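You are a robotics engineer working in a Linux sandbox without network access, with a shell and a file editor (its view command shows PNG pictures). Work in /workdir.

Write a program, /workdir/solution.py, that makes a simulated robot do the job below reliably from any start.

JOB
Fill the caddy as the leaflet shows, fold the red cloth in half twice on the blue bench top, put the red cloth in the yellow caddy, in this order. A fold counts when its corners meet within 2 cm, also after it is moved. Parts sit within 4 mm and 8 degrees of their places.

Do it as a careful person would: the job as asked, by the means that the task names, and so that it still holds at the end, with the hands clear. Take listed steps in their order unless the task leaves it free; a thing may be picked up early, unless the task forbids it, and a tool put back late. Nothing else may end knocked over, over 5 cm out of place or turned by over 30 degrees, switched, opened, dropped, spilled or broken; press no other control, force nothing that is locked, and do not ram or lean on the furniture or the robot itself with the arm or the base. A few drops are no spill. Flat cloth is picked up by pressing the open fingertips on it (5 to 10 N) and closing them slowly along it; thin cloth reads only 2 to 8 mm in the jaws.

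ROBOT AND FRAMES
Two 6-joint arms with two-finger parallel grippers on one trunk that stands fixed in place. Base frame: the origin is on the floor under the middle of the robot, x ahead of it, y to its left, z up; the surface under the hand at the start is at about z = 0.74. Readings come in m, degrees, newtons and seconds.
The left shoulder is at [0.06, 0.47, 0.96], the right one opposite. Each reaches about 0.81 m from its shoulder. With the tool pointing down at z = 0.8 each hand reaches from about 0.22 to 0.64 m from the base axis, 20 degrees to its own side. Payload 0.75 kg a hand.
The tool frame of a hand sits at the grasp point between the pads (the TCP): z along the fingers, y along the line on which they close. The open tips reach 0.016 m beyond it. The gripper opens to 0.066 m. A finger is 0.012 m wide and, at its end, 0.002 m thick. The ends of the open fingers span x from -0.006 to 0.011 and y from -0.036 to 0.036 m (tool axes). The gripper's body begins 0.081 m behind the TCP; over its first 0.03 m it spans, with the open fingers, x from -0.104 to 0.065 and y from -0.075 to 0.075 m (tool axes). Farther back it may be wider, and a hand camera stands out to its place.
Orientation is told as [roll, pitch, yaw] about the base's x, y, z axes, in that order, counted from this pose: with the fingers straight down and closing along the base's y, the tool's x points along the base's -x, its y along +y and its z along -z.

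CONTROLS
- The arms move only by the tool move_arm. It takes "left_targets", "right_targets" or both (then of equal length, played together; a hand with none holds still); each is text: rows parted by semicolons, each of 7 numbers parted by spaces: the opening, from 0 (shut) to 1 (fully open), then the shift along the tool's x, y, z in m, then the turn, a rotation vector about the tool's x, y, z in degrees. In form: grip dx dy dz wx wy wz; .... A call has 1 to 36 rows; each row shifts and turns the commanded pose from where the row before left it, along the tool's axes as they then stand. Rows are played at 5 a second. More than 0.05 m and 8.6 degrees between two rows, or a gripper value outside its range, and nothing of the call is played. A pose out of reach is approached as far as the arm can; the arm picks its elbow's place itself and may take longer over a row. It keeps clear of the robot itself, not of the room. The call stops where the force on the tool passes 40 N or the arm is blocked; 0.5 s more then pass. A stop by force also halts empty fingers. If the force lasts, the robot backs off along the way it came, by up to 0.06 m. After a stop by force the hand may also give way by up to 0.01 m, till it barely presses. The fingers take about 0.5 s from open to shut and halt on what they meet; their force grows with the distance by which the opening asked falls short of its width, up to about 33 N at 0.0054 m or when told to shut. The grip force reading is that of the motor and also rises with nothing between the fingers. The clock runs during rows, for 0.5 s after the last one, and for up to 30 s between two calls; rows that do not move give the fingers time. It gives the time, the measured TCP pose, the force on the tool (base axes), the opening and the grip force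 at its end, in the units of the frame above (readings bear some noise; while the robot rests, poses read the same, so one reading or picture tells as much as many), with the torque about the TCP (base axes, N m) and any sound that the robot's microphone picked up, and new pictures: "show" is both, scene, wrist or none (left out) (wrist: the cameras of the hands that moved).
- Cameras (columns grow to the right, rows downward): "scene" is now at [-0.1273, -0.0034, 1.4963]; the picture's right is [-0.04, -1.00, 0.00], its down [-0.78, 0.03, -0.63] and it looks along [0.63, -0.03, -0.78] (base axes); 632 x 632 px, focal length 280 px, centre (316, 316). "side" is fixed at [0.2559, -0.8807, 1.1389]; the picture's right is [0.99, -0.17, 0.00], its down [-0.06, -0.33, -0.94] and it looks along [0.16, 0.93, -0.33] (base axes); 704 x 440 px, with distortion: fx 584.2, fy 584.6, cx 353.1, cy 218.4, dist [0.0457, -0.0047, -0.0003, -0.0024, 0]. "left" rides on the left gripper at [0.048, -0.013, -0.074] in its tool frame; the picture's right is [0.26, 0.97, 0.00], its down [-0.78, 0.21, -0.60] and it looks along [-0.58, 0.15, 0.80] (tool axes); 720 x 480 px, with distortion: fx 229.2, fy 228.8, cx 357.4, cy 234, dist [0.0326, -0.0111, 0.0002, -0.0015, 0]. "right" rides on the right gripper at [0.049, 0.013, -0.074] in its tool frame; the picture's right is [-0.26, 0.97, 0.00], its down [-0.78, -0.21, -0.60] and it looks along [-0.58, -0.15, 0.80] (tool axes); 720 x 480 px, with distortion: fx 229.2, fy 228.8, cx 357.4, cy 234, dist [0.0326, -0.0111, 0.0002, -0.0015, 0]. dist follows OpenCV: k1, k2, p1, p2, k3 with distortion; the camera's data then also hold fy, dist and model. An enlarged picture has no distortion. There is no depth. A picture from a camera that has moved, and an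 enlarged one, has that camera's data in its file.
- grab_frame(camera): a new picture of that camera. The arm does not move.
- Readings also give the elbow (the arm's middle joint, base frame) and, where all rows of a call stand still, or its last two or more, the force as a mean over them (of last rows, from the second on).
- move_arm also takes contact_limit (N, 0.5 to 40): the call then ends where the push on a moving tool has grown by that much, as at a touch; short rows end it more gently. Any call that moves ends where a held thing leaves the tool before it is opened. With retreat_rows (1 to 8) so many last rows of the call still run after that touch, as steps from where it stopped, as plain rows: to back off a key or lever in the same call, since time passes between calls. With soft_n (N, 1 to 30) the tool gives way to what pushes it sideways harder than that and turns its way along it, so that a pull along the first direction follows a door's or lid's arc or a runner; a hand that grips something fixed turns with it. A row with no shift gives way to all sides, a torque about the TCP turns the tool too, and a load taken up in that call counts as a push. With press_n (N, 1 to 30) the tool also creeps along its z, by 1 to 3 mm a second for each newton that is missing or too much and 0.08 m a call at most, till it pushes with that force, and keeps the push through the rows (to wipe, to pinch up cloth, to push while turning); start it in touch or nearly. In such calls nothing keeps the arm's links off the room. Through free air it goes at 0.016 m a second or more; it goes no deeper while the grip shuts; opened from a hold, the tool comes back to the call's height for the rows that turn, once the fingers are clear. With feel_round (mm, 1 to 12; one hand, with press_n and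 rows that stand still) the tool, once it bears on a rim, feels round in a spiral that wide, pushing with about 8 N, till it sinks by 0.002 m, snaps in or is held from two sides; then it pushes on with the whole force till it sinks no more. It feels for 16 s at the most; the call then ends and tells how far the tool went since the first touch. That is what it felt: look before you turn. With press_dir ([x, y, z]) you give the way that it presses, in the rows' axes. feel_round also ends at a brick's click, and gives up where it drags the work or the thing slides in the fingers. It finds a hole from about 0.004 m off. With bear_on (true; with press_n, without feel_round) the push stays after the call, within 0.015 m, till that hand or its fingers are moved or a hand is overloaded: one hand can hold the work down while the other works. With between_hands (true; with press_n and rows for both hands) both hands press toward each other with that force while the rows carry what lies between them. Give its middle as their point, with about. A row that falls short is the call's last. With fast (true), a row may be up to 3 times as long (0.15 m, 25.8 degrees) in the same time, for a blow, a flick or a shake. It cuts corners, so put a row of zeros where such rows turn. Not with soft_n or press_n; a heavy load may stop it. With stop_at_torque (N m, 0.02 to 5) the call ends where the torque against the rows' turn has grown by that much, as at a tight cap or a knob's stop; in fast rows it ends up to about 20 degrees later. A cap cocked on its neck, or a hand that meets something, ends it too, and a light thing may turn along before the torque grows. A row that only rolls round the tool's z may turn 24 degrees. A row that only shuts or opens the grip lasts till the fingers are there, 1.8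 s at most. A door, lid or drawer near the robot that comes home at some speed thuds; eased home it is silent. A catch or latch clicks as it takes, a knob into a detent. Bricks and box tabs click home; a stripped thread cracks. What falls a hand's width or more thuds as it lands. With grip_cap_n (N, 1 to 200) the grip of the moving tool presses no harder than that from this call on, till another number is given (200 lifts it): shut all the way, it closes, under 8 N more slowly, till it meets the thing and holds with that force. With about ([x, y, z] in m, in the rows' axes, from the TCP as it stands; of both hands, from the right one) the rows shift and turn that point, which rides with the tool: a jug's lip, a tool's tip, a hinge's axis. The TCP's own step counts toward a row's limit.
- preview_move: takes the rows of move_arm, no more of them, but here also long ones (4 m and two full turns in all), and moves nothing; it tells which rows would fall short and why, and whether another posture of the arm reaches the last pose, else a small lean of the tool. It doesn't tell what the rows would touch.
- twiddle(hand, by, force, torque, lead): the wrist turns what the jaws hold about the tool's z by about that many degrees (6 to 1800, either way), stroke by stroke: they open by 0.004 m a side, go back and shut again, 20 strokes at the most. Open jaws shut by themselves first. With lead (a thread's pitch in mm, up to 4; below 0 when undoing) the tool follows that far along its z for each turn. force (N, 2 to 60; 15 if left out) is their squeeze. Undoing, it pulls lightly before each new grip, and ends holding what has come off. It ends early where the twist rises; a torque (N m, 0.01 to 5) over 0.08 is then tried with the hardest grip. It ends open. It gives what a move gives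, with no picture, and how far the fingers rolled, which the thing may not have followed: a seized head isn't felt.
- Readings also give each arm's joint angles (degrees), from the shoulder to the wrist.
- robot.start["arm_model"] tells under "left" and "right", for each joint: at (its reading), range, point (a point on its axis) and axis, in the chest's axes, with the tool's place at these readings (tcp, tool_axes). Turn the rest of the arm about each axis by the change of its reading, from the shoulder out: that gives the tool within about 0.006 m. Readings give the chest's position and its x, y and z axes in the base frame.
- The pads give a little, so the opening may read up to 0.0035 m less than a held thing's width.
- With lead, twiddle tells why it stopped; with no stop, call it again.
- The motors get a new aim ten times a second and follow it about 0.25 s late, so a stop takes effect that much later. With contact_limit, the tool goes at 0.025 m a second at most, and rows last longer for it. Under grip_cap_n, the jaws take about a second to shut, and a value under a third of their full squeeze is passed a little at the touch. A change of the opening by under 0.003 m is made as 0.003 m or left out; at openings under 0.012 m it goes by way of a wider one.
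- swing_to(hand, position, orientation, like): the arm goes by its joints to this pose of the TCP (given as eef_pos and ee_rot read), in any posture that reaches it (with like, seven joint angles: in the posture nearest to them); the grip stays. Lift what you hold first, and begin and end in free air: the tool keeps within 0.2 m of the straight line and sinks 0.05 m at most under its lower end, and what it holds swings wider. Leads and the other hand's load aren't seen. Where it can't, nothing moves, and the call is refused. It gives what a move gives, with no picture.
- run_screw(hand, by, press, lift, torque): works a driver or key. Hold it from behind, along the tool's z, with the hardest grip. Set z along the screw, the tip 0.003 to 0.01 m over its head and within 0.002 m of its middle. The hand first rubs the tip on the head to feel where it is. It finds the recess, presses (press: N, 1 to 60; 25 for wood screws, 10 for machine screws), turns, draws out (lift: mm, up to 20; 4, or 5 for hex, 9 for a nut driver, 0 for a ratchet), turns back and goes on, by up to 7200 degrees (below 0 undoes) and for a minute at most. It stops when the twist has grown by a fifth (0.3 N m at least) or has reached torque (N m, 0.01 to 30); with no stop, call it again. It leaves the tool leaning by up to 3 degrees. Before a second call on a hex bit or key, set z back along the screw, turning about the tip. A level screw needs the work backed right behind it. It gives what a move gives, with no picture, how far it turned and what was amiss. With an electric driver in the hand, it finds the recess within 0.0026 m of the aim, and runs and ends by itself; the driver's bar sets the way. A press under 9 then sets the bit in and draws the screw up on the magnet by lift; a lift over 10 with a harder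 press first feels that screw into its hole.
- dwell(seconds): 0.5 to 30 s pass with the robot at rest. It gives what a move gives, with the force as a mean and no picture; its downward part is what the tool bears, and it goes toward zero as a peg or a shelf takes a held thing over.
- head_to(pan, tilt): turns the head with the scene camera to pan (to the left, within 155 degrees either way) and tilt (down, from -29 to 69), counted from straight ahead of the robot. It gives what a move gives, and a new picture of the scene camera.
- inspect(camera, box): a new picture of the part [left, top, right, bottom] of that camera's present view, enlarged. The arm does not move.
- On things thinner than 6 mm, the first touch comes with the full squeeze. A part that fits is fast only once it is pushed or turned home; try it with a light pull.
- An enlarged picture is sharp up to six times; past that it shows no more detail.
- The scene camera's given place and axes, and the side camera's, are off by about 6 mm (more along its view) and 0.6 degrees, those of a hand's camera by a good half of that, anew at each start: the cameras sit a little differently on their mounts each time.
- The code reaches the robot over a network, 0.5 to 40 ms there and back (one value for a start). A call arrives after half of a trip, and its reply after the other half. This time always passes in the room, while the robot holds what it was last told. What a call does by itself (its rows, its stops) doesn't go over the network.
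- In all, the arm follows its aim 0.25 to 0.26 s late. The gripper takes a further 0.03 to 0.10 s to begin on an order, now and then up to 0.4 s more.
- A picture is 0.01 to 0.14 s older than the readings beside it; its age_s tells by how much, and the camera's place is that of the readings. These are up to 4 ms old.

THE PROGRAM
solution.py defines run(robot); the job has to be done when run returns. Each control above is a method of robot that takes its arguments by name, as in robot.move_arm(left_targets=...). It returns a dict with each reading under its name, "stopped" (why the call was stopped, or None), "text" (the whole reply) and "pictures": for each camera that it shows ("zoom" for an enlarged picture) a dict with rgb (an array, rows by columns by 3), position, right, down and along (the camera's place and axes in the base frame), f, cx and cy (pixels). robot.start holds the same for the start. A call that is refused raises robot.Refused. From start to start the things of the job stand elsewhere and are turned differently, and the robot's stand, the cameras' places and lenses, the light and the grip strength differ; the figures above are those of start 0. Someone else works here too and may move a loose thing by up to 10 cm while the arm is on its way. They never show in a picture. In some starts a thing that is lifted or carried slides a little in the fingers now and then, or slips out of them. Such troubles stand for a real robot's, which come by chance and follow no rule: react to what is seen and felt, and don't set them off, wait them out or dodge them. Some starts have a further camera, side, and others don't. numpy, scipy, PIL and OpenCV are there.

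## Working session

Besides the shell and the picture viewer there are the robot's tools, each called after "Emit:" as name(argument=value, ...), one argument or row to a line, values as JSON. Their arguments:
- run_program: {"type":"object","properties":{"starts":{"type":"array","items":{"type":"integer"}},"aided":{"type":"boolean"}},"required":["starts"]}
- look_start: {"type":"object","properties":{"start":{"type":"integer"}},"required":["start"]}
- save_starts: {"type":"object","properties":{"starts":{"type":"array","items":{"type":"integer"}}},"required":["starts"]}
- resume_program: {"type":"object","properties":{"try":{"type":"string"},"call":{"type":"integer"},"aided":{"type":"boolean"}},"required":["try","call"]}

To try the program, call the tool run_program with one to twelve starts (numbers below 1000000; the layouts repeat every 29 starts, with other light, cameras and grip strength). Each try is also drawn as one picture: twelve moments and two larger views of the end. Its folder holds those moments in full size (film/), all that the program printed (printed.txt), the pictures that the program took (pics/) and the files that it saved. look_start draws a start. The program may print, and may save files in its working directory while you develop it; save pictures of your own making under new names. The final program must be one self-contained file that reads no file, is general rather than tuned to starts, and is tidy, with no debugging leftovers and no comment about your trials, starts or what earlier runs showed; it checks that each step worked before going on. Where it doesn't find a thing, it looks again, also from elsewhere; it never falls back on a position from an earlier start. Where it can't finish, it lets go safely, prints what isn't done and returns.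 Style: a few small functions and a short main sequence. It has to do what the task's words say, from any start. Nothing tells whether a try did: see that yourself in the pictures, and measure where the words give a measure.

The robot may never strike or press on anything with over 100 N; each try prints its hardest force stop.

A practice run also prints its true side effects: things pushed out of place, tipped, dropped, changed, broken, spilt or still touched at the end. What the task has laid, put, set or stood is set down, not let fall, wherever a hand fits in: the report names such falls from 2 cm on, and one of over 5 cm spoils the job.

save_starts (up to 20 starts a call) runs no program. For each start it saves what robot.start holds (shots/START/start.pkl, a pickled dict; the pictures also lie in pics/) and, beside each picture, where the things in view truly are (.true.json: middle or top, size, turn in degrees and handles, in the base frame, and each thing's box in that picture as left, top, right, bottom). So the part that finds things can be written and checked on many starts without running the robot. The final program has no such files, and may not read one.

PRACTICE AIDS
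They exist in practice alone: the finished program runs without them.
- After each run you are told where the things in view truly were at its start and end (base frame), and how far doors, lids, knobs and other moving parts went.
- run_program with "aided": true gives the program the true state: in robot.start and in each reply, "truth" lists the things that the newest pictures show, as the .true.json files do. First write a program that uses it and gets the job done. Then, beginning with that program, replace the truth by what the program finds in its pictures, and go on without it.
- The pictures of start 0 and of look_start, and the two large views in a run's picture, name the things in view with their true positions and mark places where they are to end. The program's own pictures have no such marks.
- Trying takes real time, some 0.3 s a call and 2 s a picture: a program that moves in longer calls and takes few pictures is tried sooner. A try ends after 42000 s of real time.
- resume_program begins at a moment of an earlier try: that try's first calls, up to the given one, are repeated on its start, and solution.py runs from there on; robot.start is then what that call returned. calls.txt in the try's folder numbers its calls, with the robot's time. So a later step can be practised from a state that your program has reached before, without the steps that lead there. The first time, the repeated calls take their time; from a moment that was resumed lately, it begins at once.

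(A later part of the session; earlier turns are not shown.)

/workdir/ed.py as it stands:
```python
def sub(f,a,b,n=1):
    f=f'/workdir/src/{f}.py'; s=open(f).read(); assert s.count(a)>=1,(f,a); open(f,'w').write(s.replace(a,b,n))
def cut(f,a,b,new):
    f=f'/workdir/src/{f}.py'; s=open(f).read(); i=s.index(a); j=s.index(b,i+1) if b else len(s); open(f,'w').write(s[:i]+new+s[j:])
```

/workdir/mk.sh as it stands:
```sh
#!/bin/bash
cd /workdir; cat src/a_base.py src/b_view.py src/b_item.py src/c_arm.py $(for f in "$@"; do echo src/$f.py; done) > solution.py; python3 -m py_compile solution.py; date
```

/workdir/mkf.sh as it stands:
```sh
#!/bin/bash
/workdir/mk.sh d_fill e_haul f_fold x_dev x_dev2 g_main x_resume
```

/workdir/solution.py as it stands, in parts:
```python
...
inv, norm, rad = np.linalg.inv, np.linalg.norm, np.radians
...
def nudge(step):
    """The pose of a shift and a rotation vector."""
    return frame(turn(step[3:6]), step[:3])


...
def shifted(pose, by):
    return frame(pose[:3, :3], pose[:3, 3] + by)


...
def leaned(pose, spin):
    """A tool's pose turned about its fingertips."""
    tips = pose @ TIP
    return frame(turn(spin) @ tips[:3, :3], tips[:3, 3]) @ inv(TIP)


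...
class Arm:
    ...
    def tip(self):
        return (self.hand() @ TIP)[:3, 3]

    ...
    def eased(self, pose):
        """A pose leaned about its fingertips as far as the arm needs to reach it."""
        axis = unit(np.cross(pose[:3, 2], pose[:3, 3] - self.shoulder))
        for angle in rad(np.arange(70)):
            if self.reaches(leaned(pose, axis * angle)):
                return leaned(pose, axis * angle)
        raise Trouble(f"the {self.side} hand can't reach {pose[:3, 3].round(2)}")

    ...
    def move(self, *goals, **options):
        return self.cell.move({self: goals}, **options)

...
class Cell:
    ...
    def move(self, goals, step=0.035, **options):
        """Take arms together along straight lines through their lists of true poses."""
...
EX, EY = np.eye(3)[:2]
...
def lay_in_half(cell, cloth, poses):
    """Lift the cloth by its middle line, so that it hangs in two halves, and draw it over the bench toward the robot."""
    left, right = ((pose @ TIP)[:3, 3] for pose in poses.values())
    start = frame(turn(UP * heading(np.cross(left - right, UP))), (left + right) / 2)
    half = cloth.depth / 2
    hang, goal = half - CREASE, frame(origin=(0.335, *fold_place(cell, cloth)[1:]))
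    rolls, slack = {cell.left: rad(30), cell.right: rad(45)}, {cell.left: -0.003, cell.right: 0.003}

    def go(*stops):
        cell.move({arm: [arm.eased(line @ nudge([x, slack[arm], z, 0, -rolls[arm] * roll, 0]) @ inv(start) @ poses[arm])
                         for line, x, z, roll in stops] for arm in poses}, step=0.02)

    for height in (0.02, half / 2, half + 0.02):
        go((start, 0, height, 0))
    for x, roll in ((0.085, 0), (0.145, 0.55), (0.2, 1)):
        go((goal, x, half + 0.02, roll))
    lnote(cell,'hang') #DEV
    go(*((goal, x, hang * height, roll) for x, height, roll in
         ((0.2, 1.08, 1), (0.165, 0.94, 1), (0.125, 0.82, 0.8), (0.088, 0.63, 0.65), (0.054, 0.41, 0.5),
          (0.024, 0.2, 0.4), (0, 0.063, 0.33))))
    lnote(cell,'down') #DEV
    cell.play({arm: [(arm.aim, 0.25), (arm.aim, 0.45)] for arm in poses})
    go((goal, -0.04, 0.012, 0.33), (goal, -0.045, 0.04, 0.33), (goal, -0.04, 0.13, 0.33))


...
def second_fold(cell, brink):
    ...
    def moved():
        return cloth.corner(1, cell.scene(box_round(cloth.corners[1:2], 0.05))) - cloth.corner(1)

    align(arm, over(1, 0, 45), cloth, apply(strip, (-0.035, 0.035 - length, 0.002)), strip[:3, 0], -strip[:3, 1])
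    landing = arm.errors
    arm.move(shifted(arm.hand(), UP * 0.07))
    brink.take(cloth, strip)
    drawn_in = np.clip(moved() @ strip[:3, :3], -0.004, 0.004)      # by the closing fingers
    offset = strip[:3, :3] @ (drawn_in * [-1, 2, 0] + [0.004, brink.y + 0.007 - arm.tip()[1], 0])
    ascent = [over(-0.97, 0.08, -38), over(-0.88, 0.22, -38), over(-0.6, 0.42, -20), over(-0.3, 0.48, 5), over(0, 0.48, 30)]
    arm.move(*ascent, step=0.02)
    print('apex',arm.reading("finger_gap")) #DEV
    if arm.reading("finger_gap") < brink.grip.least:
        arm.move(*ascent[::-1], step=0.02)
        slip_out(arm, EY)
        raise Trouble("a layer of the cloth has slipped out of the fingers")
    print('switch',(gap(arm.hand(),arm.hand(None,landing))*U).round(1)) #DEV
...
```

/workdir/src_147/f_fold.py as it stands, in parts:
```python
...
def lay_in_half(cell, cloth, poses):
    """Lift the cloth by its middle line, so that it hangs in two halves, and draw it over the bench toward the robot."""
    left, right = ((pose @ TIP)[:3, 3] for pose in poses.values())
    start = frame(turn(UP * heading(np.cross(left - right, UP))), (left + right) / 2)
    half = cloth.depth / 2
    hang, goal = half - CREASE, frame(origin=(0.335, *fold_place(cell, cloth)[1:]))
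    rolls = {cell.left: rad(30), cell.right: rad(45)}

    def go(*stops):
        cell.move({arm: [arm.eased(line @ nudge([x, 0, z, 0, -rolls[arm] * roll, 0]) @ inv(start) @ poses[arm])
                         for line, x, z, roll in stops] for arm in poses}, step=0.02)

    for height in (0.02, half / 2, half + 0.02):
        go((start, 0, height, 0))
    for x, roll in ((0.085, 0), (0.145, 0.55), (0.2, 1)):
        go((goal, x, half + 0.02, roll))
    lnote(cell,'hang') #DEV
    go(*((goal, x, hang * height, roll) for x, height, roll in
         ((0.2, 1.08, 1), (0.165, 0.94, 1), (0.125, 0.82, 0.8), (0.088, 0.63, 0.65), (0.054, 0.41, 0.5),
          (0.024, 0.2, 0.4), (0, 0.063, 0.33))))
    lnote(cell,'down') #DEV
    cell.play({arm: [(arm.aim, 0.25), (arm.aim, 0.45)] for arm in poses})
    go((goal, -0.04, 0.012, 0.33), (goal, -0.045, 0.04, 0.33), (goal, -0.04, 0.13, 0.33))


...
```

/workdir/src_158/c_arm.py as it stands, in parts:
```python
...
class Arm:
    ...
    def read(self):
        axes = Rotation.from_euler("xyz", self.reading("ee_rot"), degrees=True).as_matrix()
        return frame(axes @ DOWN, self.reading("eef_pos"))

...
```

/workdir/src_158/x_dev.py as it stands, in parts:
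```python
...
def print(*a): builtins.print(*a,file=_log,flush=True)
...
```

Emit:
run_program(
  starts=[252,289,299,302,304,305,306,311,312,313,259,314],
  aided=true,
)

```text
start 252: the program ran to its end; ended at 113 s after 82 calls; force stops 0; side effects: tap cloth is still touched; picture: runs/159_start252/film.png
truly, at the start (base frame, m): red capped bottle middle [0.25, -0.37, 0.782], turned -162.0 degrees; green capped bottle middle [0.357, -0.086, 0.782], turned -113.0 degrees; blue capped bottle middle [0.317, -0.362, 0.782], turned -67.0 degrees; purple capped bottle middle [0.346, -0.226, 0.782], turned -123.0 degrees; small spirit bottle middle [0.342, -0.148, 0.785], turned -35.0 degrees; thermometer case middle [0.61, -0.069, 0.807], turned -84.0 degrees; black labelling marker middle [0.606, -0.021, 0.807], turned -84.0 degrees; red cloth middle [0.397, 0.171, 0.741], its own corners [[0.242, 0.369, 0.741], [0.245, -0.014, 0.742], [0.543, -0.021, 0.741], [0.541, 0.361, 0.741]], 100% lying open; blue bench top top [0.56, 0.055, 0.74], turned -90.0 degrees; yellow caddy top [0.567, -0.257, 0.745], turned 178.0 degrees; yellow caddy middle [0.539, -0.256, 0.757], turned 178.0 degrees; pen stand middle [0.608, -0.045, 0.755], turned -84.0 degrees
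truly, at the end (base frame, m): red capped bottle middle [0.25, -0.37, 0.782], turned -162.0 degrees; green capped bottle middle [0.357, -0.086, 0.782], turned -113.0 degrees; blue capped bottle middle [0.317, -0.362, 0.782], turned -67.0 degrees; purple capped bottle middle [0.346, -0.226, 0.782], turned -123.0 degrees; small spirit bottle middle [0.342, -0.148, 0.785], turned -35.0 degrees; thermometer case middle [0.61, -0.069, 0.807], turned -84.0 degrees; black labelling marker middle [0.606, -0.021, 0.807], turned -84.0 degrees; red cloth middle [0.475, 0.199, 0.784], its own corners [[0.519, 0.399, 0.741], [0.51, 0.017, 0.741], [0.522, 0.005, 0.741], [0.523, 0.388, 0.741]], 33% lying open; blue bench top top [0.56, 0.055, 0.74], turned -90.0 degrees; yellow caddy top [0.567, -0.257, 0.745], turned 178.0 degrees; pen stand middle [0.608, -0.045, 0.755], turned -84.0 degrees; yellow caddy middle [0.539, -0.256, 0.757], turned 178.0 degrees; leaflet middle [0.761, 0.218, 0.873], turned -90.0 degrees; sample bottle middle [0.848, 0.53, 0.807], turned -80.0 degrees

start 289: the program ran to its end; ended at 138 s after 98 calls; force stops 0; side effects: tap cloth is still touched; picture: runs/159_start289/film.png
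truly, at the start (base frame, m): red capped bottle middle [0.336, -0.406, 0.782], turned -97.0 degrees; green capped bottle middle [0.446, -0.541, 0.782], turned -136.0 degrees; blue capped bottle middle [0.352, -0.308, 0.782], turned -153.0 degrees; purple capped bottle middle [0.453, -0.121, 0.782], turned -34.0 degrees; small spirit bottle middle [0.337, -0.247, 0.785], turned 89.0 degrees; thermometer case middle [0.589, -0.17, 0.807], turned -99.0 degrees; black labelling marker middle [0.596, -0.122, 0.807], turned -99.0 degrees; red cloth middle [0.419, 0.154, 0.741], its own corners [[0.247, 0.337, 0.741], [0.284, -0.044, 0.742], [0.582, -0.024, 0.741], [0.545, 0.356, 0.741]], 100% lying open; blue bench top top [0.56, 0.005, 0.74], turned -90.0 degrees; yellow caddy top [0.593, -0.339, 0.745], turned -178.0 degrees; pen stand middle [0.593, -0.146, 0.755], turned -99.0 degrees; yellow caddy middle [0.565, -0.34, 0.757], turned -178.0 degrees; leaflet middle [0.758, 0.078, 0.873], turned -88.0 degrees
truly, at the end (base frame, m): red capped bottle middle [0.336, -0.406, 0.782], turned -97.0 degrees; green capped bottle middle [0.446, -0.541, 0.782], turned -136.0 degrees; blue capped bottle middle [0.352, -0.308, 0.782], turned -153.0 degrees; purple capped bottle middle [0.453, -0.121, 0.782], turned -34.0 degrees; small spirit bottle middle [0.337, -0.247, 0.785], turned 89.0 degrees; thermometer case middle [0.589, -0.17, 0.807], turned -99.0 degrees; black labelling marker middle [0.596, -0.122, 0.807], turned -99.0 degrees; red cloth middle [0.388, 0.206, 0.748], its own corners [[0.435, 0.41, 0.741], [0.462, 0.03, 0.741], [0.468, 0.017, 0.742], [0.441, 0.397, 0.742]], 49% lying open; blue bench top top [0.56, 0.005, 0.74], turned -90.0 degrees; yellow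 caddy top [0.593, -0.339, 0.745], turned -178.0 degrees; pen stand middle [0.593, -0.146, 0.755], turned -99.0 degrees; leaflet middle [0.758, 0.078, 0.873], turned -88.0 degrees; yellow caddy middle [0.565, -0.34, 0.757], turned -178.0 degrees

start 299: the program ran to its end; ended at 122 s after 88 calls; force stops 0; side effects: tap cloth is still touched; picture: runs/159_start299/film.png
truly, at the start (base frame, m): red capped bottle middle [0.308, -0.341, 0.782], turned 22.0 degrees; green capped bottle middle [0.327, -0.115, 0.782], turned 60.0 degrees; blue capped bottle middle [0.295, -0.469, 0.782], turned -121.0 degrees; purple capped bottle middle [0.396, -0.117, 0.782], turned -16.0 degrees; small spirit bottle middle [0.231, -0.137, 0.785], turned 102.0 degrees; thermometer case middle [0.635, -0.163, 0.807], turned -106.0 degrees; black labelling marker middle [0.648, -0.117, 0.807], turned -106.0 degrees; red cloth middle [0.41, 0.104, 0.741], its own corners [[0.246, 0.295, 0.741], [0.266, -0.088, 0.742], [0.565, -0.081, 0.741], [0.545, 0.301, 0.741]], 100% lying open; blue bench top top [0.56, 0.005, 0.74], turned -90.0 degrees; yellow caddy top [0.524, -0.359, 0.745], turned 179.0 degrees; yellow caddy middle [0.496, -0.358, 0.757], turned 179.0 degrees; pen stand middle [0.642, -0.14, 0.755], turned -106.0 degrees; leaflet middle [0.767, 0.151, 0.873], turned -87.0 degrees
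truly, at the end (base frame, m): red capped bottle middle [0.308, -0.341, 0.782], turned 22.0 degrees; green capped bottle middle [0.327, -0.115, 0.782], turned 60.0 degrees; blue capped bottle middle [0.295, -0.469, 0.782], turned -121.0 degrees; purple capped bottle middle [0.414, -0.127, 0.782], turned -23.0 degrees; small spirit bottle middle [0.231, -0.137, 0.785], turned 102.0 degrees; thermometer case middle [0.635, -0.163, 0.807], turned -106.0 degrees; black labelling marker middle [0.648, -0.117, 0.807], turned -106.0 degrees; red cloth middle [0.393, 0.182, 0.75], its own corners [[0.453, 0.383, 0.741], [0.46, 0.002, 0.741], [0.464, -0.009, 0.742], [0.453, 0.371, 0.743]], 49% lying open; blue bench top top [0.56, 0.005, 0.74], turned -90.0 degrees; yellow caddy top [0.524, -0.359, 0.745], turned 179.0 degrees; pen stand middle [0.642, -0.14, 0.755], turned -106.0 degrees; yellow caddy middle [0.496, -0.358, 0.757], turned 179.0 degrees; leaflet middle [0.767, 0.151, 0.873], turned -87.0 degrees

start 302: the program ran to its end; ended at 135 s after 95 calls; force stops 0; side effects: tap cloth is still touched; picture: runs/159_start302/film.png
truly, at the start (base frame, m): red capped bottle middle [0.269, -0.446, 0.782], turned -63.0 degrees; green capped bottle middle [0.274, -0.356, 0.782], turned -107.0 degrees; blue capped bottle middle [0.263, -0.554, 0.782], turned -49.0 degrees; purple capped bottle middle [0.42, -0.227, 0.782], turned 9.0 degrees; small spirit bottle middle [0.35, -0.222, 0.785], turned 122.0 degrees; thermometer case middle [0.643, -0.229, 0.807], turned -94.0 degrees; black labelling marker middle [0.646, -0.181, 0.807], turned -94.0 degrees; red cloth middle [0.415, 0.072, 0.741], its own corners [[0.259, 0.269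, 0.741], [0.263, -0.113, 0.742], [0.562, -0.119, 0.741], [0.558, 0.263, 0.741]], 100% lying open; blue bench top top [0.56, -0.095, 0.74], turned -90.0 degrees; yellow caddy top [0.467, -0.477, 0.745], turned 75.0 degrees; yellow caddy middle [0.474, -0.45, 0.757], turned 75.0 degrees; leaflet middle [0.682, 0.089, 0.873], turned -89.0 degrees; pen stand middle [0.645, -0.205, 0.755], turned -94.0 degrees
truly, at the end (base frame, m): red capped bottle middle [0.269, -0.446, 0.782], turned -63.0 degrees; green capped bottle middle [0.274, -0.356, 0.782], turned -107.0 degrees; blue capped bottle middle [0.263, -0.554, 0.782], turned -49.0 degrees; purple capped bottle middle [0.42, -0.227, 0.782], turned 9.0 degrees; small spirit bottle middle [0.35, -0.222, 0.785], turned 122.0 degrees; thermometer case middle [0.643, -0.229, 0.807], turned -94.0 degrees; black labelling marker middle [0.646, -0.181, 0.807], turned -94.0 degrees; red cloth middle [0.401, 0.201, 0.749], its own corners [[0.46, 0.403, 0.741], [0.46, 0.022, 0.741], [0.47, 0.007, 0.742], [0.467, 0.387, 0.743]], 50% lying open; blue bench top top [0.56, -0.095, 0.74], turned -90.0 degrees; yellow caddy top [0.467, -0.477, 0.745], turned 75.0 degrees; leaflet middle [0.682, 0.089, 0.873], turned -89.0 degrees; pen stand middle [0.645, -0.205, 0.755], turned -94.0 degrees

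start 304: the program ran to its end; ended at 141 s after 106 calls; force stops 0; side effects: tap cloth is still touched; picture: runs/159_start304/film.png
truly, at the start (base frame, m): red capped bottle middle [0.285, -0.339, 0.782], turned -99.0 degrees; green capped bottle middle [0.22, -0.378, 0.782], turned 176.0 degrees; blue capped bottle middle [0.285, -0.238, 0.782], turned -159.0 degrees; purple capped bottle middle [0.408, -0.484, 0.782], turned 85.0 degrees; small spirit bottle middle [0.252, -0.16, 0.785], turned 67.0 degrees; thermometer case middle [0.606, -0.09, 0.807], turned -92.0 degrees; black labelling marker middle [0.608, -0.042, 0.807], turned -92.0 degrees; red cloth middle [0.387, 0.146, 0.741], its own corners [[0.242, 0.352, 0.741], [0.225, -0.031, 0.742], [0.523, -0.053, 0.741], [0.54, 0.328, 0.741]], 100% lying open; blue bench top top [0.56, 0.005, 0.74], turned -90.0 degrees; yellow caddy top [0.455, -0.272, 0.745], turned -90.0 degrees; yellow caddy middle [0.455, -0.3, 0.757], turned -90.0 degrees; pen stand middle [0.607, -0.066, 0.755], turned -92.0 degrees
truly, at the end (base frame, m): red capped bottle middle [0.285, -0.339, 0.782], turned -99.0 degrees; green capped bottle middle [0.22, -0.378, 0.782], turned 176.0 degrees; blue capped bottle middle [0.285, -0.238, 0.782], turned -159.0 degrees; purple capped bottle middle [0.408, -0.484, 0.782], turned 85.0 degrees; small spirit bottle middle [0.252, -0.16, 0.785], turned 67.0 degrees; thermometer case middle [0.606, -0.09, 0.807], turned -92.0 degrees; black labelling marker middle [0.608, -0.042, 0.807], turned -92.0 degrees; red cloth middle [0.537, 0.212, 0.816], its own corners [[0.544, 0.416, 0.762], [0.532, 0.037, 0.741], [0.546, 0.019, 0.75], [0.549, 0.399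, 0.769]], 18% lying open; blue bench top top [0.56, 0.005, 0.74], turned -90.0 degrees; yellow caddy top [0.455, -0.272, 0.745], turned -90.0 degrees; pen stand middle [0.607, -0.066, 0.755], turned -92.0 degrees; leaflet middle [0.76, 0.035, 0.873], turned -87.0 degrees; sample bottle middle [0.848, 0.48, 0.807], turned -80.0 degrees; yellow caddy middle [0.455, -0.3, 0.757], turned -90.0 degrees; sample bottle middle [0.86, 0.56, 0.807], turned -75.0 degrees

start 305: the program ran to its end; ended at 166 s after 117 calls; force stops 0; side effects: tap cloth is still touched; picture: runs/159_start305/film.png
truly, at the start (base frame, m): red capped bottle middle [0.269, -0.39, 0.782], turned 78.0 degrees; green capped bottle middle [0.504, -0.156, 0.782], turned 27.0 degrees; blue capped bottle middle [0.258, -0.124, 0.782], turned -127.0 degrees; purple capped bottle middle [0.266, -0.27, 0.782], turned -100.0 degrees; small spirit bottle middle [0.333, -0.142, 0.785], turned -177.0 degrees; thermometer case middle [0.601, -0.099, 0.807], turned -97.0 degrees; black labelling marker middle [0.606, -0.051, 0.807], turned -97.0 degrees; red cloth middle [0.405, 0.165, 0.741], its own corners [[0.226, 0.342, 0.741], [0.277, -0.037, 0.742], [0.574, -0.007, 0.741], [0.524, 0.372, 0.741]], 100% lying open; blue bench top top [0.56, 0.005, 0.74], turned -90.0 degrees; yellow caddy top [0.47, -0.416, 0.745], turned 52.0 degrees; yellow caddy middle [0.487, -0.394, 0.757], turned 52.0 degrees; pen stand middle [0.603, -0.075, 0.755], turned -97.0 degrees
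truly, at the end (base frame, m): red capped bottle middle [0.269, -0.39, 0.782], turned 78.0 degrees; green capped bottle middle [0.504, -0.156, 0.782], turned 27.0 degrees; blue capped bottle middle [0.258, -0.124, 0.782], turned -127.0 degrees; purple capped bottle middle [0.266, -0.27, 0.782], turned -100.0 degrees; small spirit bottle middle [0.333, -0.142, 0.785], turned -177.0 degrees; thermometer case middle [0.601, -0.099, 0.807], turned -97.0 degrees; black labelling marker middle [0.606, -0.051, 0.807], turned -97.0 degrees; red cloth middle [0.403, 0.191, 0.748], its own corners [[0.454, 0.396, 0.741], [0.477, 0.016, 0.741], [0.476, -0.001, 0.741], [0.461, 0.38, 0.743]], 49% lying open; blue bench top top [0.56, 0.005, 0.74], turned -90.0 degrees; yellow caddy top [0.47, -0.416, 0.745], turned 52.0 degrees; pen stand middle [0.603, -0.075, 0.755], turned -97.0 degrees; yellow caddy middle [0.487, -0.394, 0.757], turned 52.0 degrees; leaflet middle [0.772, 0.074, 0.873], turned -85.0 degrees

start 306: the program ran to its end; ended at 160 s after 113 calls; force stops 0; side effects: tap cloth is still touched; picture: runs/159_start306/film.png
truly, at the start (base frame, m): red capped bottle middle [0.245, -0.377, 0.782], turned -179.0 degrees; green capped bottle middle [0.29, -0.186, 0.782], turned -55.0 degrees; blue capped bottle middle [0.268, -0.467, 0.782], turned 67.0 degrees; purple capped bottle middle [0.285, -0.256, 0.782], turned -70.0 degrees; small spirit bottle middle [0.296, -0.33, 0.785], turned 51.0 degrees; thermometer case middle [0.594, -0.124, 0.807], turned -88.0 degrees; black labelling marker middle [0.593, -0.076, 0.807], turned -88.0 degrees; red cloth middle [0.383, 0.118, 0.741], its own corners [[0.239, 0.324, 0.741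], [0.221, -0.058, 0.742], [0.518, -0.081, 0.741], [0.537, 0.3, 0.741]], 100% lying open; blue bench top top [0.56, 0.005, 0.74], turned -90.0 degrees; yellow caddy top [0.521, -0.32, 0.745], turned -121.0 degrees; yellow caddy middle [0.507, -0.344, 0.757], turned -121.0 degrees; pen stand middle [0.593, -0.1, 0.755], turned -88.0 degrees
truly, at the end (base frame, m): red capped bottle middle [0.245, -0.377, 0.782], turned -179.0 degrees; green capped bottle middle [0.29, -0.186, 0.782], turned -55.0 degrees; blue capped bottle middle [0.268, -0.467, 0.782], turned 67.0 degrees; purple capped bottle middle [0.285, -0.256, 0.782], turned -70.0 degrees; small spirit bottle middle [0.296, -0.33, 0.785], turned 51.0 degrees; thermometer case middle [0.594, -0.124, 0.807], turned -88.0 degrees; black labelling marker middle [0.593, -0.076, 0.807], turned -88.0 degrees; red cloth middle [0.404, 0.193, 0.749], its own corners [[0.461, 0.394, 0.741], [0.465, 0.012, 0.741], [0.472, -0.001, 0.742], [0.468, 0.381, 0.742]], 49% lying open; blue bench top top [0.56, 0.005, 0.74], turned -90.0 degrees; yellow caddy top [0.521, -0.32, 0.745], turned -121.0 degrees; pen stand middle [0.593, -0.1, 0.755], turned -88.0 degrees; yellow caddy middle [0.507, -0.344, 0.757], turned -121.0 degrees; leaflet middle [0.765, 0.106, 0.873], turned -94.0 degrees

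start 311: the program ran to its end; ended at 119 s after 93 calls; force stops 0; side effects: tap cloth is still touched; picture: runs/159_start311/film.png
truly, at the start (base frame, m): red capped bottle middle [0.276, -0.443, 0.782], turned 178.0 degrees; green capped bottle middle [0.284, -0.244, 0.782], turned 101.0 degrees; blue capped bottle middle [0.326, -0.587, 0.782], turned 141.0 degrees; purple capped bottle middle [0.334, -0.172, 0.782], turned 89.0 degrees; small spirit bottle middle [0.439, -0.173, 0.785], turned -179.0 degrees; thermometer case middle [0.614, -0.236, 0.807], turned -87.0 degrees; black labelling marker middle [0.612, -0.188, 0.807], turned -87.0 degrees; red cloth middle [0.377, 0.079, 0.741], its own corners [[0.209, 0.266, 0.741], [0.237, -0.115, 0.742], [0.536, -0.102, 0.741], [0.508, 0.278, 0.741]], 100% lying open; blue bench top top [0.56, -0.045, 0.74], turned -90.0 degrees; yellow caddy top [0.447, -0.434, 0.745], turned 91.0 degrees; yellow caddy middle [0.447, -0.406, 0.757], turned 91.0 degrees; pen stand middle [0.613, -0.212, 0.755], turned -87.0 degrees
truly, at the end (base frame, m): red capped bottle middle [0.276, -0.443, 0.782], turned 178.0 degrees; green capped bottle middle [0.284, -0.244, 0.782], turned 101.0 degrees; blue capped bottle middle [0.326, -0.587, 0.782], turned 141.0 degrees; purple capped bottle middle [0.334, -0.172, 0.782], turned 89.0 degrees; small spirit bottle middle [0.439, -0.173, 0.785], turned -179.0 degrees; thermometer case middle [0.614, -0.236, 0.807], turned -87.0 degrees; black labelling marker middle [0.612, -0.188, 0.807], turned -87.0 degrees; red cloth middle [0.391, 0.204, 0.75], its own corners [[0.446, 0.406, 0.741], [0.457, 0.024, 0.741], [0.461, 0.011, 0.742], [0.451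, 0.393, 0.742]], 49% lying open; blue bench top top [0.56, -0.045, 0.74], turned -90.0 degrees; yellow caddy top [0.447, -0.434, 0.745], turned 91.0 degrees; pen stand middle [0.613, -0.212, 0.755], turned -87.0 degrees; leaflet middle [0.719, 0.143, 0.873], turned -103.0 degrees; yellow caddy middle [0.447, -0.406, 0.757], turned 91.0 degrees

start 312: the program ran to its end; ended at 154 s after 109 calls; force stops 0; side effects: tap cloth is still touched; picture: runs/159_start312/film.png
truly, at the start (base frame, m): red capped bottle middle [0.297, -0.306, 0.782], turned -107.0 degrees; green capped bottle middle [0.274, -0.135, 0.782], turned -90.0 degrees; blue capped bottle middle [0.319, -0.209, 0.782], turned -173.0 degrees; purple capped bottle middle [0.34, -0.522, 0.782], turned 178.0 degrees; small spirit bottle middle [0.29, -0.4, 0.785], turned 161.0 degrees; thermometer case middle [0.663, -0.127, 0.807], turned -81.0 degrees; black labelling marker middle [0.655, -0.08, 0.807], turned -81.0 degrees; red cloth middle [0.388, 0.114, 0.741], its own corners [[0.209, 0.29, 0.741], [0.261, -0.089, 0.742], [0.558, -0.057, 0.741], [0.506, 0.321, 0.741]], 100% lying open; blue bench top top [0.56, 0.005, 0.74], turned -90.0 degrees; yellow caddy top [0.554, -0.321, 0.745], turned 172.0 degrees; yellow caddy middle [0.526, -0.317, 0.757], turned 172.0 degrees; pen stand middle [0.659, -0.104, 0.755], turned -81.0 degrees; leaflet middle [0.727, 0.201, 0.873], turned -99.0 degrees
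truly, at the end (base frame, m): red capped bottle middle [0.297, -0.306, 0.782], turned -107.0 degrees; green capped bottle middle [0.274, -0.135, 0.782], turned -90.0 degrees; blue capped bottle middle [0.319, -0.209, 0.782], turned -173.0 degrees; purple capped bottle middle [0.34, -0.522, 0.782], turned 178.0 degrees; small spirit bottle middle [0.29, -0.4, 0.785], turned 161.0 degrees; thermometer case middle [0.663, -0.127, 0.807], turned -81.0 degrees; black labelling marker middle [0.655, -0.08, 0.807], turned -81.0 degrees; red cloth middle [0.447, 0.193, 0.761], its own corners [[0.506, 0.394, 0.741], [0.501, 0.013, 0.741], [0.512, 0.0, 0.742], [0.509, 0.381, 0.742]], 45% lying open; blue bench top top [0.56, 0.005, 0.74], turned -90.0 degrees; yellow caddy top [0.554, -0.321, 0.745], turned 172.0 degrees; pen stand middle [0.659, -0.104, 0.755], turned -81.0 degrees; yellow caddy middle [0.526, -0.317, 0.757], turned 172.0 degrees; leaflet middle [0.727, 0.201, 0.873], turned -99.0 degrees

start 313: the program ran to its end; ended at 149 s after 108 calls; force stops 0; side effects: tap cloth is still touched; picture: runs/159_start313/film.png
truly, at the start (base frame, m): red capped bottle middle [0.268, -0.536, 0.782], turned 158.0 degrees; green capped bottle middle [0.476, -0.12, 0.782], turned 154.0 degrees; blue capped bottle middle [0.276, -0.342, 0.782], turned -62.0 degrees; purple capped bottle middle [0.237, -0.421, 0.782], turned -87.0 degrees; small spirit bottle middle [0.385, -0.136, 0.785], turned 146.0 degrees; thermometer case middle [0.615, -0.082, 0.807], turned -71.0 degrees; black labelling marker middle [0.599, -0.037, 0.807], turned -71.0 degrees; red cloth middle [0.385, 0.134, 0.741], its own corners [[0.227, 0.329, 0.741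], [0.236, -0.053, 0.742], [0.534, -0.055, 0.741], [0.526, 0.327, 0.741]], 100% lying open; blue bench top top [0.56, 0.005, 0.74], turned -90.0 degrees; yellow caddy top [0.453, -0.36, 0.745], turned 12.0 degrees; yellow caddy middle [0.48, -0.354, 0.757], turned 12.0 degrees; pen stand middle [0.607, -0.06, 0.755], turned -71.0 degrees; leaflet middle [0.773, 0.085, 0.873], turned -90.0 degrees
truly, at the end (base frame, m): red capped bottle middle [0.268, -0.536, 0.782], turned 158.0 degrees; green capped bottle middle [0.476, -0.12, 0.782], turned 154.0 degrees; blue capped bottle middle [0.276, -0.342, 0.782], turned -62.0 degrees; purple capped bottle middle [0.237, -0.421, 0.782], turned -87.0 degrees; small spirit bottle middle [0.385, -0.136, 0.785], turned 146.0 degrees; thermometer case middle [0.615, -0.082, 0.807], turned -71.0 degrees; black labelling marker middle [0.599, -0.037, 0.807], turned -71.0 degrees; red cloth middle [0.384, 0.195, 0.766], its own corners [[0.415, 0.403, 0.757], [0.459, 0.026, 0.741], [0.463, 0.014, 0.742], [0.428, 0.387, 0.769]], 44% lying open; blue bench top top [0.56, 0.005, 0.74], turned -90.0 degrees; yellow caddy top [0.453, -0.36, 0.745], turned 12.0 degrees; pen stand middle [0.607, -0.06, 0.755], turned -71.0 degrees; yellow caddy middle [0.48, -0.354, 0.757], turned 12.0 degrees; leaflet middle [0.773, 0.085, 0.873], turned -90.0 degrees

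start 259: the program ran to its end; ended at 230 s after 171 calls; force stops 0; side effects: tap cloth is still touched; picture: runs/159_start259/film.png
truly, at the start (base frame, m): red capped bottle middle [0.286, -0.228, 0.782], turned -8.0 degrees; green capped bottle middle [0.275, -0.078, 0.782], turned -94.0 degrees; blue capped bottle middle [0.281, -0.354, 0.782], turned 61.0 degrees; purple capped bottle middle [0.536, -0.022, 0.782], turned -164.0 degrees; small spirit bottle middle [0.361, -0.014, 0.785], turned -85.0 degrees; thermometer case middle [0.612, 0.018, 0.807], turned -93.0 degrees; black labelling marker middle [0.615, 0.066, 0.807], turned -93.0 degrees; red cloth middle [0.413, 0.227, 0.741], its own corners [[0.25, 0.419, 0.741], [0.268, 0.037, 0.742], [0.566, 0.041, 0.741], [0.549, 0.423, 0.741]], 100% lying open; blue bench top top [0.56, 0.105, 0.74], turned -90.0 degrees; yellow caddy top [0.515, -0.244, 0.745], turned 166.0 degrees; yellow caddy middle [0.488, -0.237, 0.757], turned 166.0 degrees; pen stand middle [0.613, 0.042, 0.755], turned -93.0 degrees
truly, at the end (base frame, m): red capped bottle middle [0.286, -0.228, 0.782], turned -8.0 degrees; green capped bottle middle [0.268, -0.082, 0.782], turned -103.0 degrees; blue capped bottle middle [0.281, -0.354, 0.782], turned 61.0 degrees; purple capped bottle middle [0.532, -0.026, 0.782], turned -156.0 degrees; small spirit bottle middle [0.354, -0.103, 0.752], turned 128.0 degrees; thermometer case middle [0.612, 0.018, 0.807], turned -93.0 degrees; black labelling marker middle [0.615, 0.066, 0.807], turned -93.0 degrees; red cloth middle [0.44, 0.18, 0.758], its own corners [[0.5, 0.379, 0.741], [0.494, -0.002, 0.741], [0.503, -0.01, 0.743], [0.504, 0.367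, 0.742]], 44% lying open; blue bench top top [0.56, 0.105, 0.74], turned -90.0 degrees; yellow caddy top [0.515, -0.244, 0.745], turned 166.0 degrees; pen stand middle [0.613, 0.042, 0.755], turned -93.0 degrees; yellow caddy middle [0.488, -0.237, 0.757], turned 166.0 degrees; leaflet middle [0.79, 0.27, 0.873], turned -93.0 degrees

start 314: the program ran to its end; ended at 139 s after 108 calls; force stops 0; side effects: tap cloth is still touched; picture: runs/159_start314/film.png
truly, at the start (base frame, m): red capped bottle middle [0.28, -0.271, 0.782], turned 38.0 degrees; green capped bottle middle [0.263, -0.107, 0.782], turned -157.0 degrees; blue capped bottle middle [0.361, -0.404, 0.782], turned 89.0 degrees; purple capped bottle middle [0.434, -0.023, 0.782], turned 118.0 degrees; small spirit bottle middle [0.528, -0.03, 0.785], turned 12.0 degrees; thermometer case middle [0.597, 0.017, 0.807], turned -102.0 degrees; black labelling marker middle [0.607, 0.064, 0.807], turned -102.0 degrees; red cloth middle [0.386, 0.219, 0.741], its own corners [[0.214, 0.403, 0.741], [0.25, 0.022, 0.742], [0.548, 0.041, 0.741], [0.513, 0.421, 0.741]], 100% lying open; blue bench top top [0.56, 0.105, 0.74], turned -90.0 degrees; yellow caddy top [0.51, -0.223, 0.745], turned 166.0 degrees; yellow caddy middle [0.483, -0.216, 0.757], turned 166.0 degrees; pen stand middle [0.602, 0.04, 0.755], turned -102.0 degrees
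truly, at the end (base frame, m): red capped bottle middle [0.28, -0.271, 0.782], turned 38.0 degrees; green capped bottle middle [0.263, -0.107, 0.782], turned -157.0 degrees; blue capped bottle middle [0.361, -0.404, 0.782], turned 89.0 degrees; purple capped bottle middle [0.434, -0.023, 0.782], turned 118.0 degrees; small spirit bottle middle [0.528, -0.03, 0.785], turned 12.0 degrees; thermometer case middle [0.597, 0.017, 0.807], turned -102.0 degrees; black labelling marker middle [0.607, 0.064, 0.807], turned -102.0 degrees; red cloth middle [0.442, 0.193, 0.76], its own corners [[0.497, 0.395, 0.741], [0.5, 0.013, 0.741], [0.504, 0.0, 0.741], [0.506, 0.381, 0.742]], 45% lying open; blue bench top top [0.56, 0.105, 0.74], turned -90.0 degrees; yellow caddy top [0.51, -0.223, 0.745], turned 166.0 degrees; pen stand middle [0.602, 0.04, 0.755], turned -102.0 degrees; yellow caddy middle [0.483, -0.216, 0.757], turned 166.0 degrees; leaflet middle [0.771, 0.177, 0.873], turned -85.0 degrees
```

```bash
cd /workdir; for d in runs/159_*; do echo ${d:14} $(grep -h "^LAY" $d/log.txt | sed -E "s/LAY //; s/[':]//g" | tr '\n' ';') $(grep -h "Trouble\|Halt" $d/log.txt | tail -1 | cut -c1-60); done; grep -h STOP runs/159_start252/log.txt | head -3 | cut -c1-200
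```

```text
252 {} | 3 -10 7 -10 129 124 21 24;{n 2} | 8 -13 6 -12 124 124 21 24;{yl 15, yr 15} | 12 -13 9 -14 121 118 18 24; <run_path>.Halt: a hand has fallen short of its aim
259 {} | 4 -9 13 -7 132 118 20 28;{n 2} | 6 -12 10 -10 128 120 22 28;{s 0.009} | 4 -12 14 -9 126 112 22 22;{rr 28, rl 45} | -3 -10 11 -8 127 113 22 24;{s -0.001} | -1 -12 10 -7 126 115 22 24;{yl -15, yr -15} | 0 -11 10 -10 126 118 24 24;{pr 12, pl 12} | 1 -11 8 -9 128 113 24 24;{pr -12, pl -12} | 13 -14 4 -14 124 126 20 28;{yl 15, yr 15} | 12 -10 15 -10 125 114 22 24; <run_path>.Halt: a hand has fallen short of its aim
289 {} | 2 -11 6 -11 125 123 20 23;{n 2} | 2 -11 12 -10 126 113 20 23;{yl 15, yr 15} | 7 -10 17 -10 122 109 20 23;{pr 12, pl 12} | -1 -11 16 -8 119 110 20 23;{s 0.009} | 8 -16 9 -14 120 111 20 23;{pr -12, pl -12} | 16 -19 -1 -19 112 116 20 23;{keep 1} | 6 -13 6 -14 122 123 20 23; <run_path>.Halt: a hand has fallen short of its aim
299 {} | -1 -10 5 -10 132 131 18 27;{n 2} | 0 -11 3 -11 132 132 18 27;{pr 12, pl 12} | -3 -10 11 -7 132 118 18 24;{yl -15, yr -15} | -2 -13 -2 -14 131 130 18 18;{keep 1} | 1 -11 5 -12 132 132 18 18; <run_path>.Halt: a hand has fallen short of its aim
302 {} | 1 -11 8 -10 127 118 22 26;{n 2} | 2 -11 8 -10 126 121 22 26;{s 0.009} | 8 -15 4 -14 120 122 22 26;{yl 15, yr 15} | 13 -13 17 -12 117 109 21 26;{pr 12, pl 12} | 0 -10 16 -8 122 108 22 26;{keep 1} | 8 -16 6 -15 119 121 19 26; <run_path>.Halt: a hand has fallen short of its aim
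304 {} | 3 -13 1 -13 120 123 19 22;{n 2} | 3 -14 -2 -14 120 125 19 22;{pr 12, pl 12} | 0 -13 -1 -12 117 123 19 22;{yl 15, yr 15} | 15 -16 0 -16 110 121 19 22;{pr -12, pl -12} | 17 -18 3 -16 107 100 19 22; <run_path>.Halt: a hand has fallen short of its aim
305 {} | 8 -13 5 -13 131 131 20 24;{n 2} | 10 -14 5 -13 127 129 20 24;{s -0.001} | 7 -13 5 -11 128 129 20 24;{rr 28, rl 45} | 7 -13 6 -12 128 130 20 27;{pr 12, pl 12} | 0 -11 8 -9 128 124 20 20;{yl 15, yr 15} | 14 -16 3 -16 125 130 20 20;{pr -12, pl -12} | 15 -18 -2 -20 124 139 17 20;{yl -15, yr -15} | 2 -16 -4 -16 130 138 20 20;{keep 1} | 8 -15 -2 -17 122 138 20 20; <run_path>.Halt: a hand has fallen short of its aim
306 {} | 5 -13 6 -12 124 124 20 23;{n 2} | 7 -14 6 -13 124 123 23 23;{yl 15, yr 15} | 13 -14 11 -14 119 117 23 23;{rr 28, rl 45} | 2 -13 8 -12 123 121 23 23;{pr -12, pl -12} | 14 -17 0 -20 119 130 20 23;{pr 12, pl 12} | -3 -11 10 -10 126 110 23 23;{keep 1} | 7 -13 7 -14 124 122 23 23; <run_path>.Halt: a hand has fallen short of its aim
311 {} | 5 -13 5 -12 123 123 23 25;{n 2} | 5 -13 7 -12 123 121 23 25;{keep 1} | 6 -13 4 -13 124 125 23 23; <run_path>.Halt: a hand has fallen short of its aim
312 {} | 4 -11 7 -11 129 120 19 22;{n 2} | 3 -12 9 -11 131 119 19 22;{s 0.009} | 4 -14 7 -13 129 119 19 22;{yl -15, yr -15} | -1 -15 4 -13 127 119 19 22;{yl 15, yr 15} | 6 -11 19 -10 130 108 19 22;{s -0.001} | 4 -12 8 -12 132 115 19 22; <run_path>.Halt: a hand has fallen short of its aim
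313 {} | 1 -11 6 -10 126 119 20 23;{n 2} | 2 -11 8 -10 127 119 20 23;{s -0.001} | 2 -13 5 -9 128 112 20 22;{pr 12, pl 12} | -5 -12 6 -8 127 123 20 16;{yl 15, yr 15} | 6 -10 10 -11 123 122 20 16;{keep 1} | 3 -13 1 -13 128 129 20 20; <run_path>.Halt: a hand has fallen short of its aim
314 {} | 5 -12 3 -11 128 123 20 24;{n 2} | 8 -14 3 -13 128 122 20 24;{yl -15, yr -15} | -1 -16 -5 -14 130 126 20 24;{yl 15, yr 15} | 14 -12 9 -12 122 119 20 24; <run_path>.Halt: a hand has fallen short of its aim
STOP 66.3 stopped in row 10 (left hand): the held thing left the tool; the commanded pose is now the [([0.3873, 0.3469, 0.7577], [2.4, -0.2, 6.0])]
```

```bash
cd /workdir && cat > t123.py <<'E'
import re,glob,sys,numpy as np
np.set_printoptions(precision=1,suppress=True,linewidth=200)
for run in sys.argv[1:]:
  D=[]
  for f in sorted(glob.glob(f'runs/{run}_start*/log.txt')):
    L=open(f).read().split('\n'); q=None
    for l in L:
        if l.startswith('Q '): t=int(re.findall(r't(\d+)',l)[1])
        if l.startswith('L down'): q=np.array([eval(x) for x in re.findall(r'\[[-\d, ]+\]',l)[:4]])
        if l.startswith('C see') and q is not None and 350<int(re.search(r' S (\d+)',l)[1])<420:
            r=np.array(eval(re.search(r'rel (\[\[.*?\]\])',l)[1])); c0=eval(re.search(r'\[.*?\]',l)[0])
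            D.append([int(f.split('start')[1][:-8]),t,c0[1]+r[0][1],*(q[1]-q[0])[:2],*(q[3]-q[2])[:2],*r[2][:2],*(r[1]-r[0])[:2]]); break
  D=np.array(D); print(run,'mean',D.mean(0)[1:],'sd',D.std(0)[3:])
  print('  ',' '.join(f"{d[0]}(t{d[1]} y{d[2]}) L{d[3]}>{d[7]} R{d[5]}>{d[9]} d{d[10]};" for d in D))
E
python3 t123.py 150 153 154 156 157
```

```text
150 mean [ 10.4  13.9   3.6 -12.    1.3 -11.7   3.5 -12.4   1.5 -11.8] sd [2.1 1.  4.2 1.5 1.9 1.  3.7 1.3]
   318(t6 y11) L3>3 R2>2 d-11; 319(t12 y2) L0>0 R-3>-2 d-13; 320(t8 y4) L3>4 R2>2 d-11; 322(t22 y25) L5>5 R4>4 d-11; 324(t10 y21) L6>5 R4>4 d-12; 325(t6 y12) L0>1 R2>2 d-12; 326(t6 y17) L6>6 R-10>-8 d-15; 327(t12 y22) L5>5 R0>0 d-13; 328(t6 y8) L2>1 R4>4 d-11; 329(t12 y13) L4>4 R6>6 d-10; 330(t14 y18) L6>5 R3>3 d-11;
153 mean [ 16.   37.3   3.2 -12.1   1.7 -11.7   3.4 -12.1   1.7 -11.8] sd [1.8 1.4 3.7 1.5 1.8 1.4 3.1 1.4]
   120(t28 y83) L1>1 R4>4 d-10; 149(t28 y77) L1>1 R0>0 d-10; 33(t30 y78) L5>5 R-2>-2 d-12; 331(t6 y11) L5>5 R8>6 d-11; 332(t16 y36) L3>3 R-5>-4 d-14; 333(t6 y6) L4>4 R5>5 d-10; 334(t20 y12) L2>2 R-1>0 d-13; 335(t6 y7) L4>4 R3>3 d-11; 336(t8 y10) L4>5 R7>6 d-11; 337(t12 y30) L2>2 R0>0 d-13; 338(t6 y21) L7>7 R1>2 d-13; 62(t26 y77) L1>2 R0>0 d-13;
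154 mean [ 13.2  26.6   3.  -12.5   0.7 -12.    3.3 -12.8   0.9 -12.1] sd [2.2 1.7 4.4 1.5 2.6 1.5 4.  1.5]
   120(t28 y77) L5>6 R-5>-5 d-13; 178(t28 y72) L-1>-1 R-1>-1 d-11; 339(t6 y11) L1>1 R2>3 d-11; 340(t6 y6) L5>5 R12>10 d-13; 341(t6 y10) L4>4 R2>3 d-11; 342(t6 y18) L4>5 R-1>0 d-14; 343(t22 y39) L4>5 R-2>-3 d-14; 344(t16 y14) L1>0 R3>3 d-9; 347(t6 y13) L1>1 R-3>-2 d-12; 348(t8 y6) L6>7 R0>1 d-13;
156 mean [  7.1  11.4   3.6 -12.    3.4 -11.9   4.3 -12.1   3.  -12. ] sd [1.6 0.8 3.3 0.8 1.4 1.  3.4 0.8]
   252(t6 y11) L2>3 R8>8 d-12; 289(t6 y16) L5>6 R6>6 d-13; 299(t6 y14) L6>6 R5>4 d-12; 302(t6 y11) L4>5 R-3>-3 d-13; 305(t14 y12) L1>2 R1>0 d-12; 306(t6 y8) L4>4 R4>3 d-11; 311(t6 y8) L3>4 R3>3 d-11;
157 mean [ 13.   17.4   2.2 -11.3   1.8 -10.5   2.4 -11.4   2.2 -10.4] sd [6.  2.2 4.5 3.1 6.  2.5 4.6 3.5]
   323(t28 y88) L3>4 R3>4 d-8; 349(t16 y16) L-17>-17 R3>3 d0; 350(t20 y14) L3>4 R6>6 d-10; 351(t20 y20) L4>4 R3>3 d-14; 353(t10 y8) L5>5 R-9>-9 d-12; 354(t6 y10) L5>4 R6>6 d-11; 355(t6 y10) L4>4 R6>7 d-11; 356(t12 y17) L5>4 R-4>-4 d-13; 357(t6 y6) L1>2 R2>3 d-10; 358(t16 y11) L8>8 R5>5 d-12; 359(t10 y1) L3>4 R4>4 d-11; 360(t6 y8) L3>3 R-3>-2 d-13;
```

```bash
cd /workdir && python3 - <<'E'
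from ed import *
sub('f_fold','''    """Lift the cloth by its middle line, so that it hangs in two halves, and draw it over the bench toward the robot."""''','''    """Lift the cloth by its middle line, so that it hangs in two halves, and draw it over the bench toward the robot.
    The fingers lean inward, which keeps the crease taut and the halves square."""''')
sub('f_fold','''    rolls, slack = {cell.left: rad(30), cell.right: rad(45)}, {cell.left: -0.003, cell.right: 0.003}

    def go(*stops):
        cell.move({arm: [arm.eased(line @ nudge([x, slack[arm], z, 0, -rolls[arm] * roll, 0]) @ inv(start) @ poses[arm])
''','''    rolls = {cell.left: rad(30), cell.right: rad(45)}
    holds = {arm: shifted(leaned(inv(start) @ poses[arm], EX * rad(lean)), EY * 0.003 * np.sign(lean))
             for arm, lean in ((cell.left, -13), (cell.right, 10))}

    def go(*stops):
        cell.move({arm: [arm.eased(line @ nudge([x, 0, z, 0, -rolls[arm] * roll, 0]) @ holds[arm])
''')
sub('f_fold','brink.y + 0.007 - arm.tip()[1]','brink.y + 0.008 - arm.tip()[1]')
E
./mkf.sh && grep -c "holds\[arm\]" solution.py
```

```text
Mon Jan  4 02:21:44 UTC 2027
1
```

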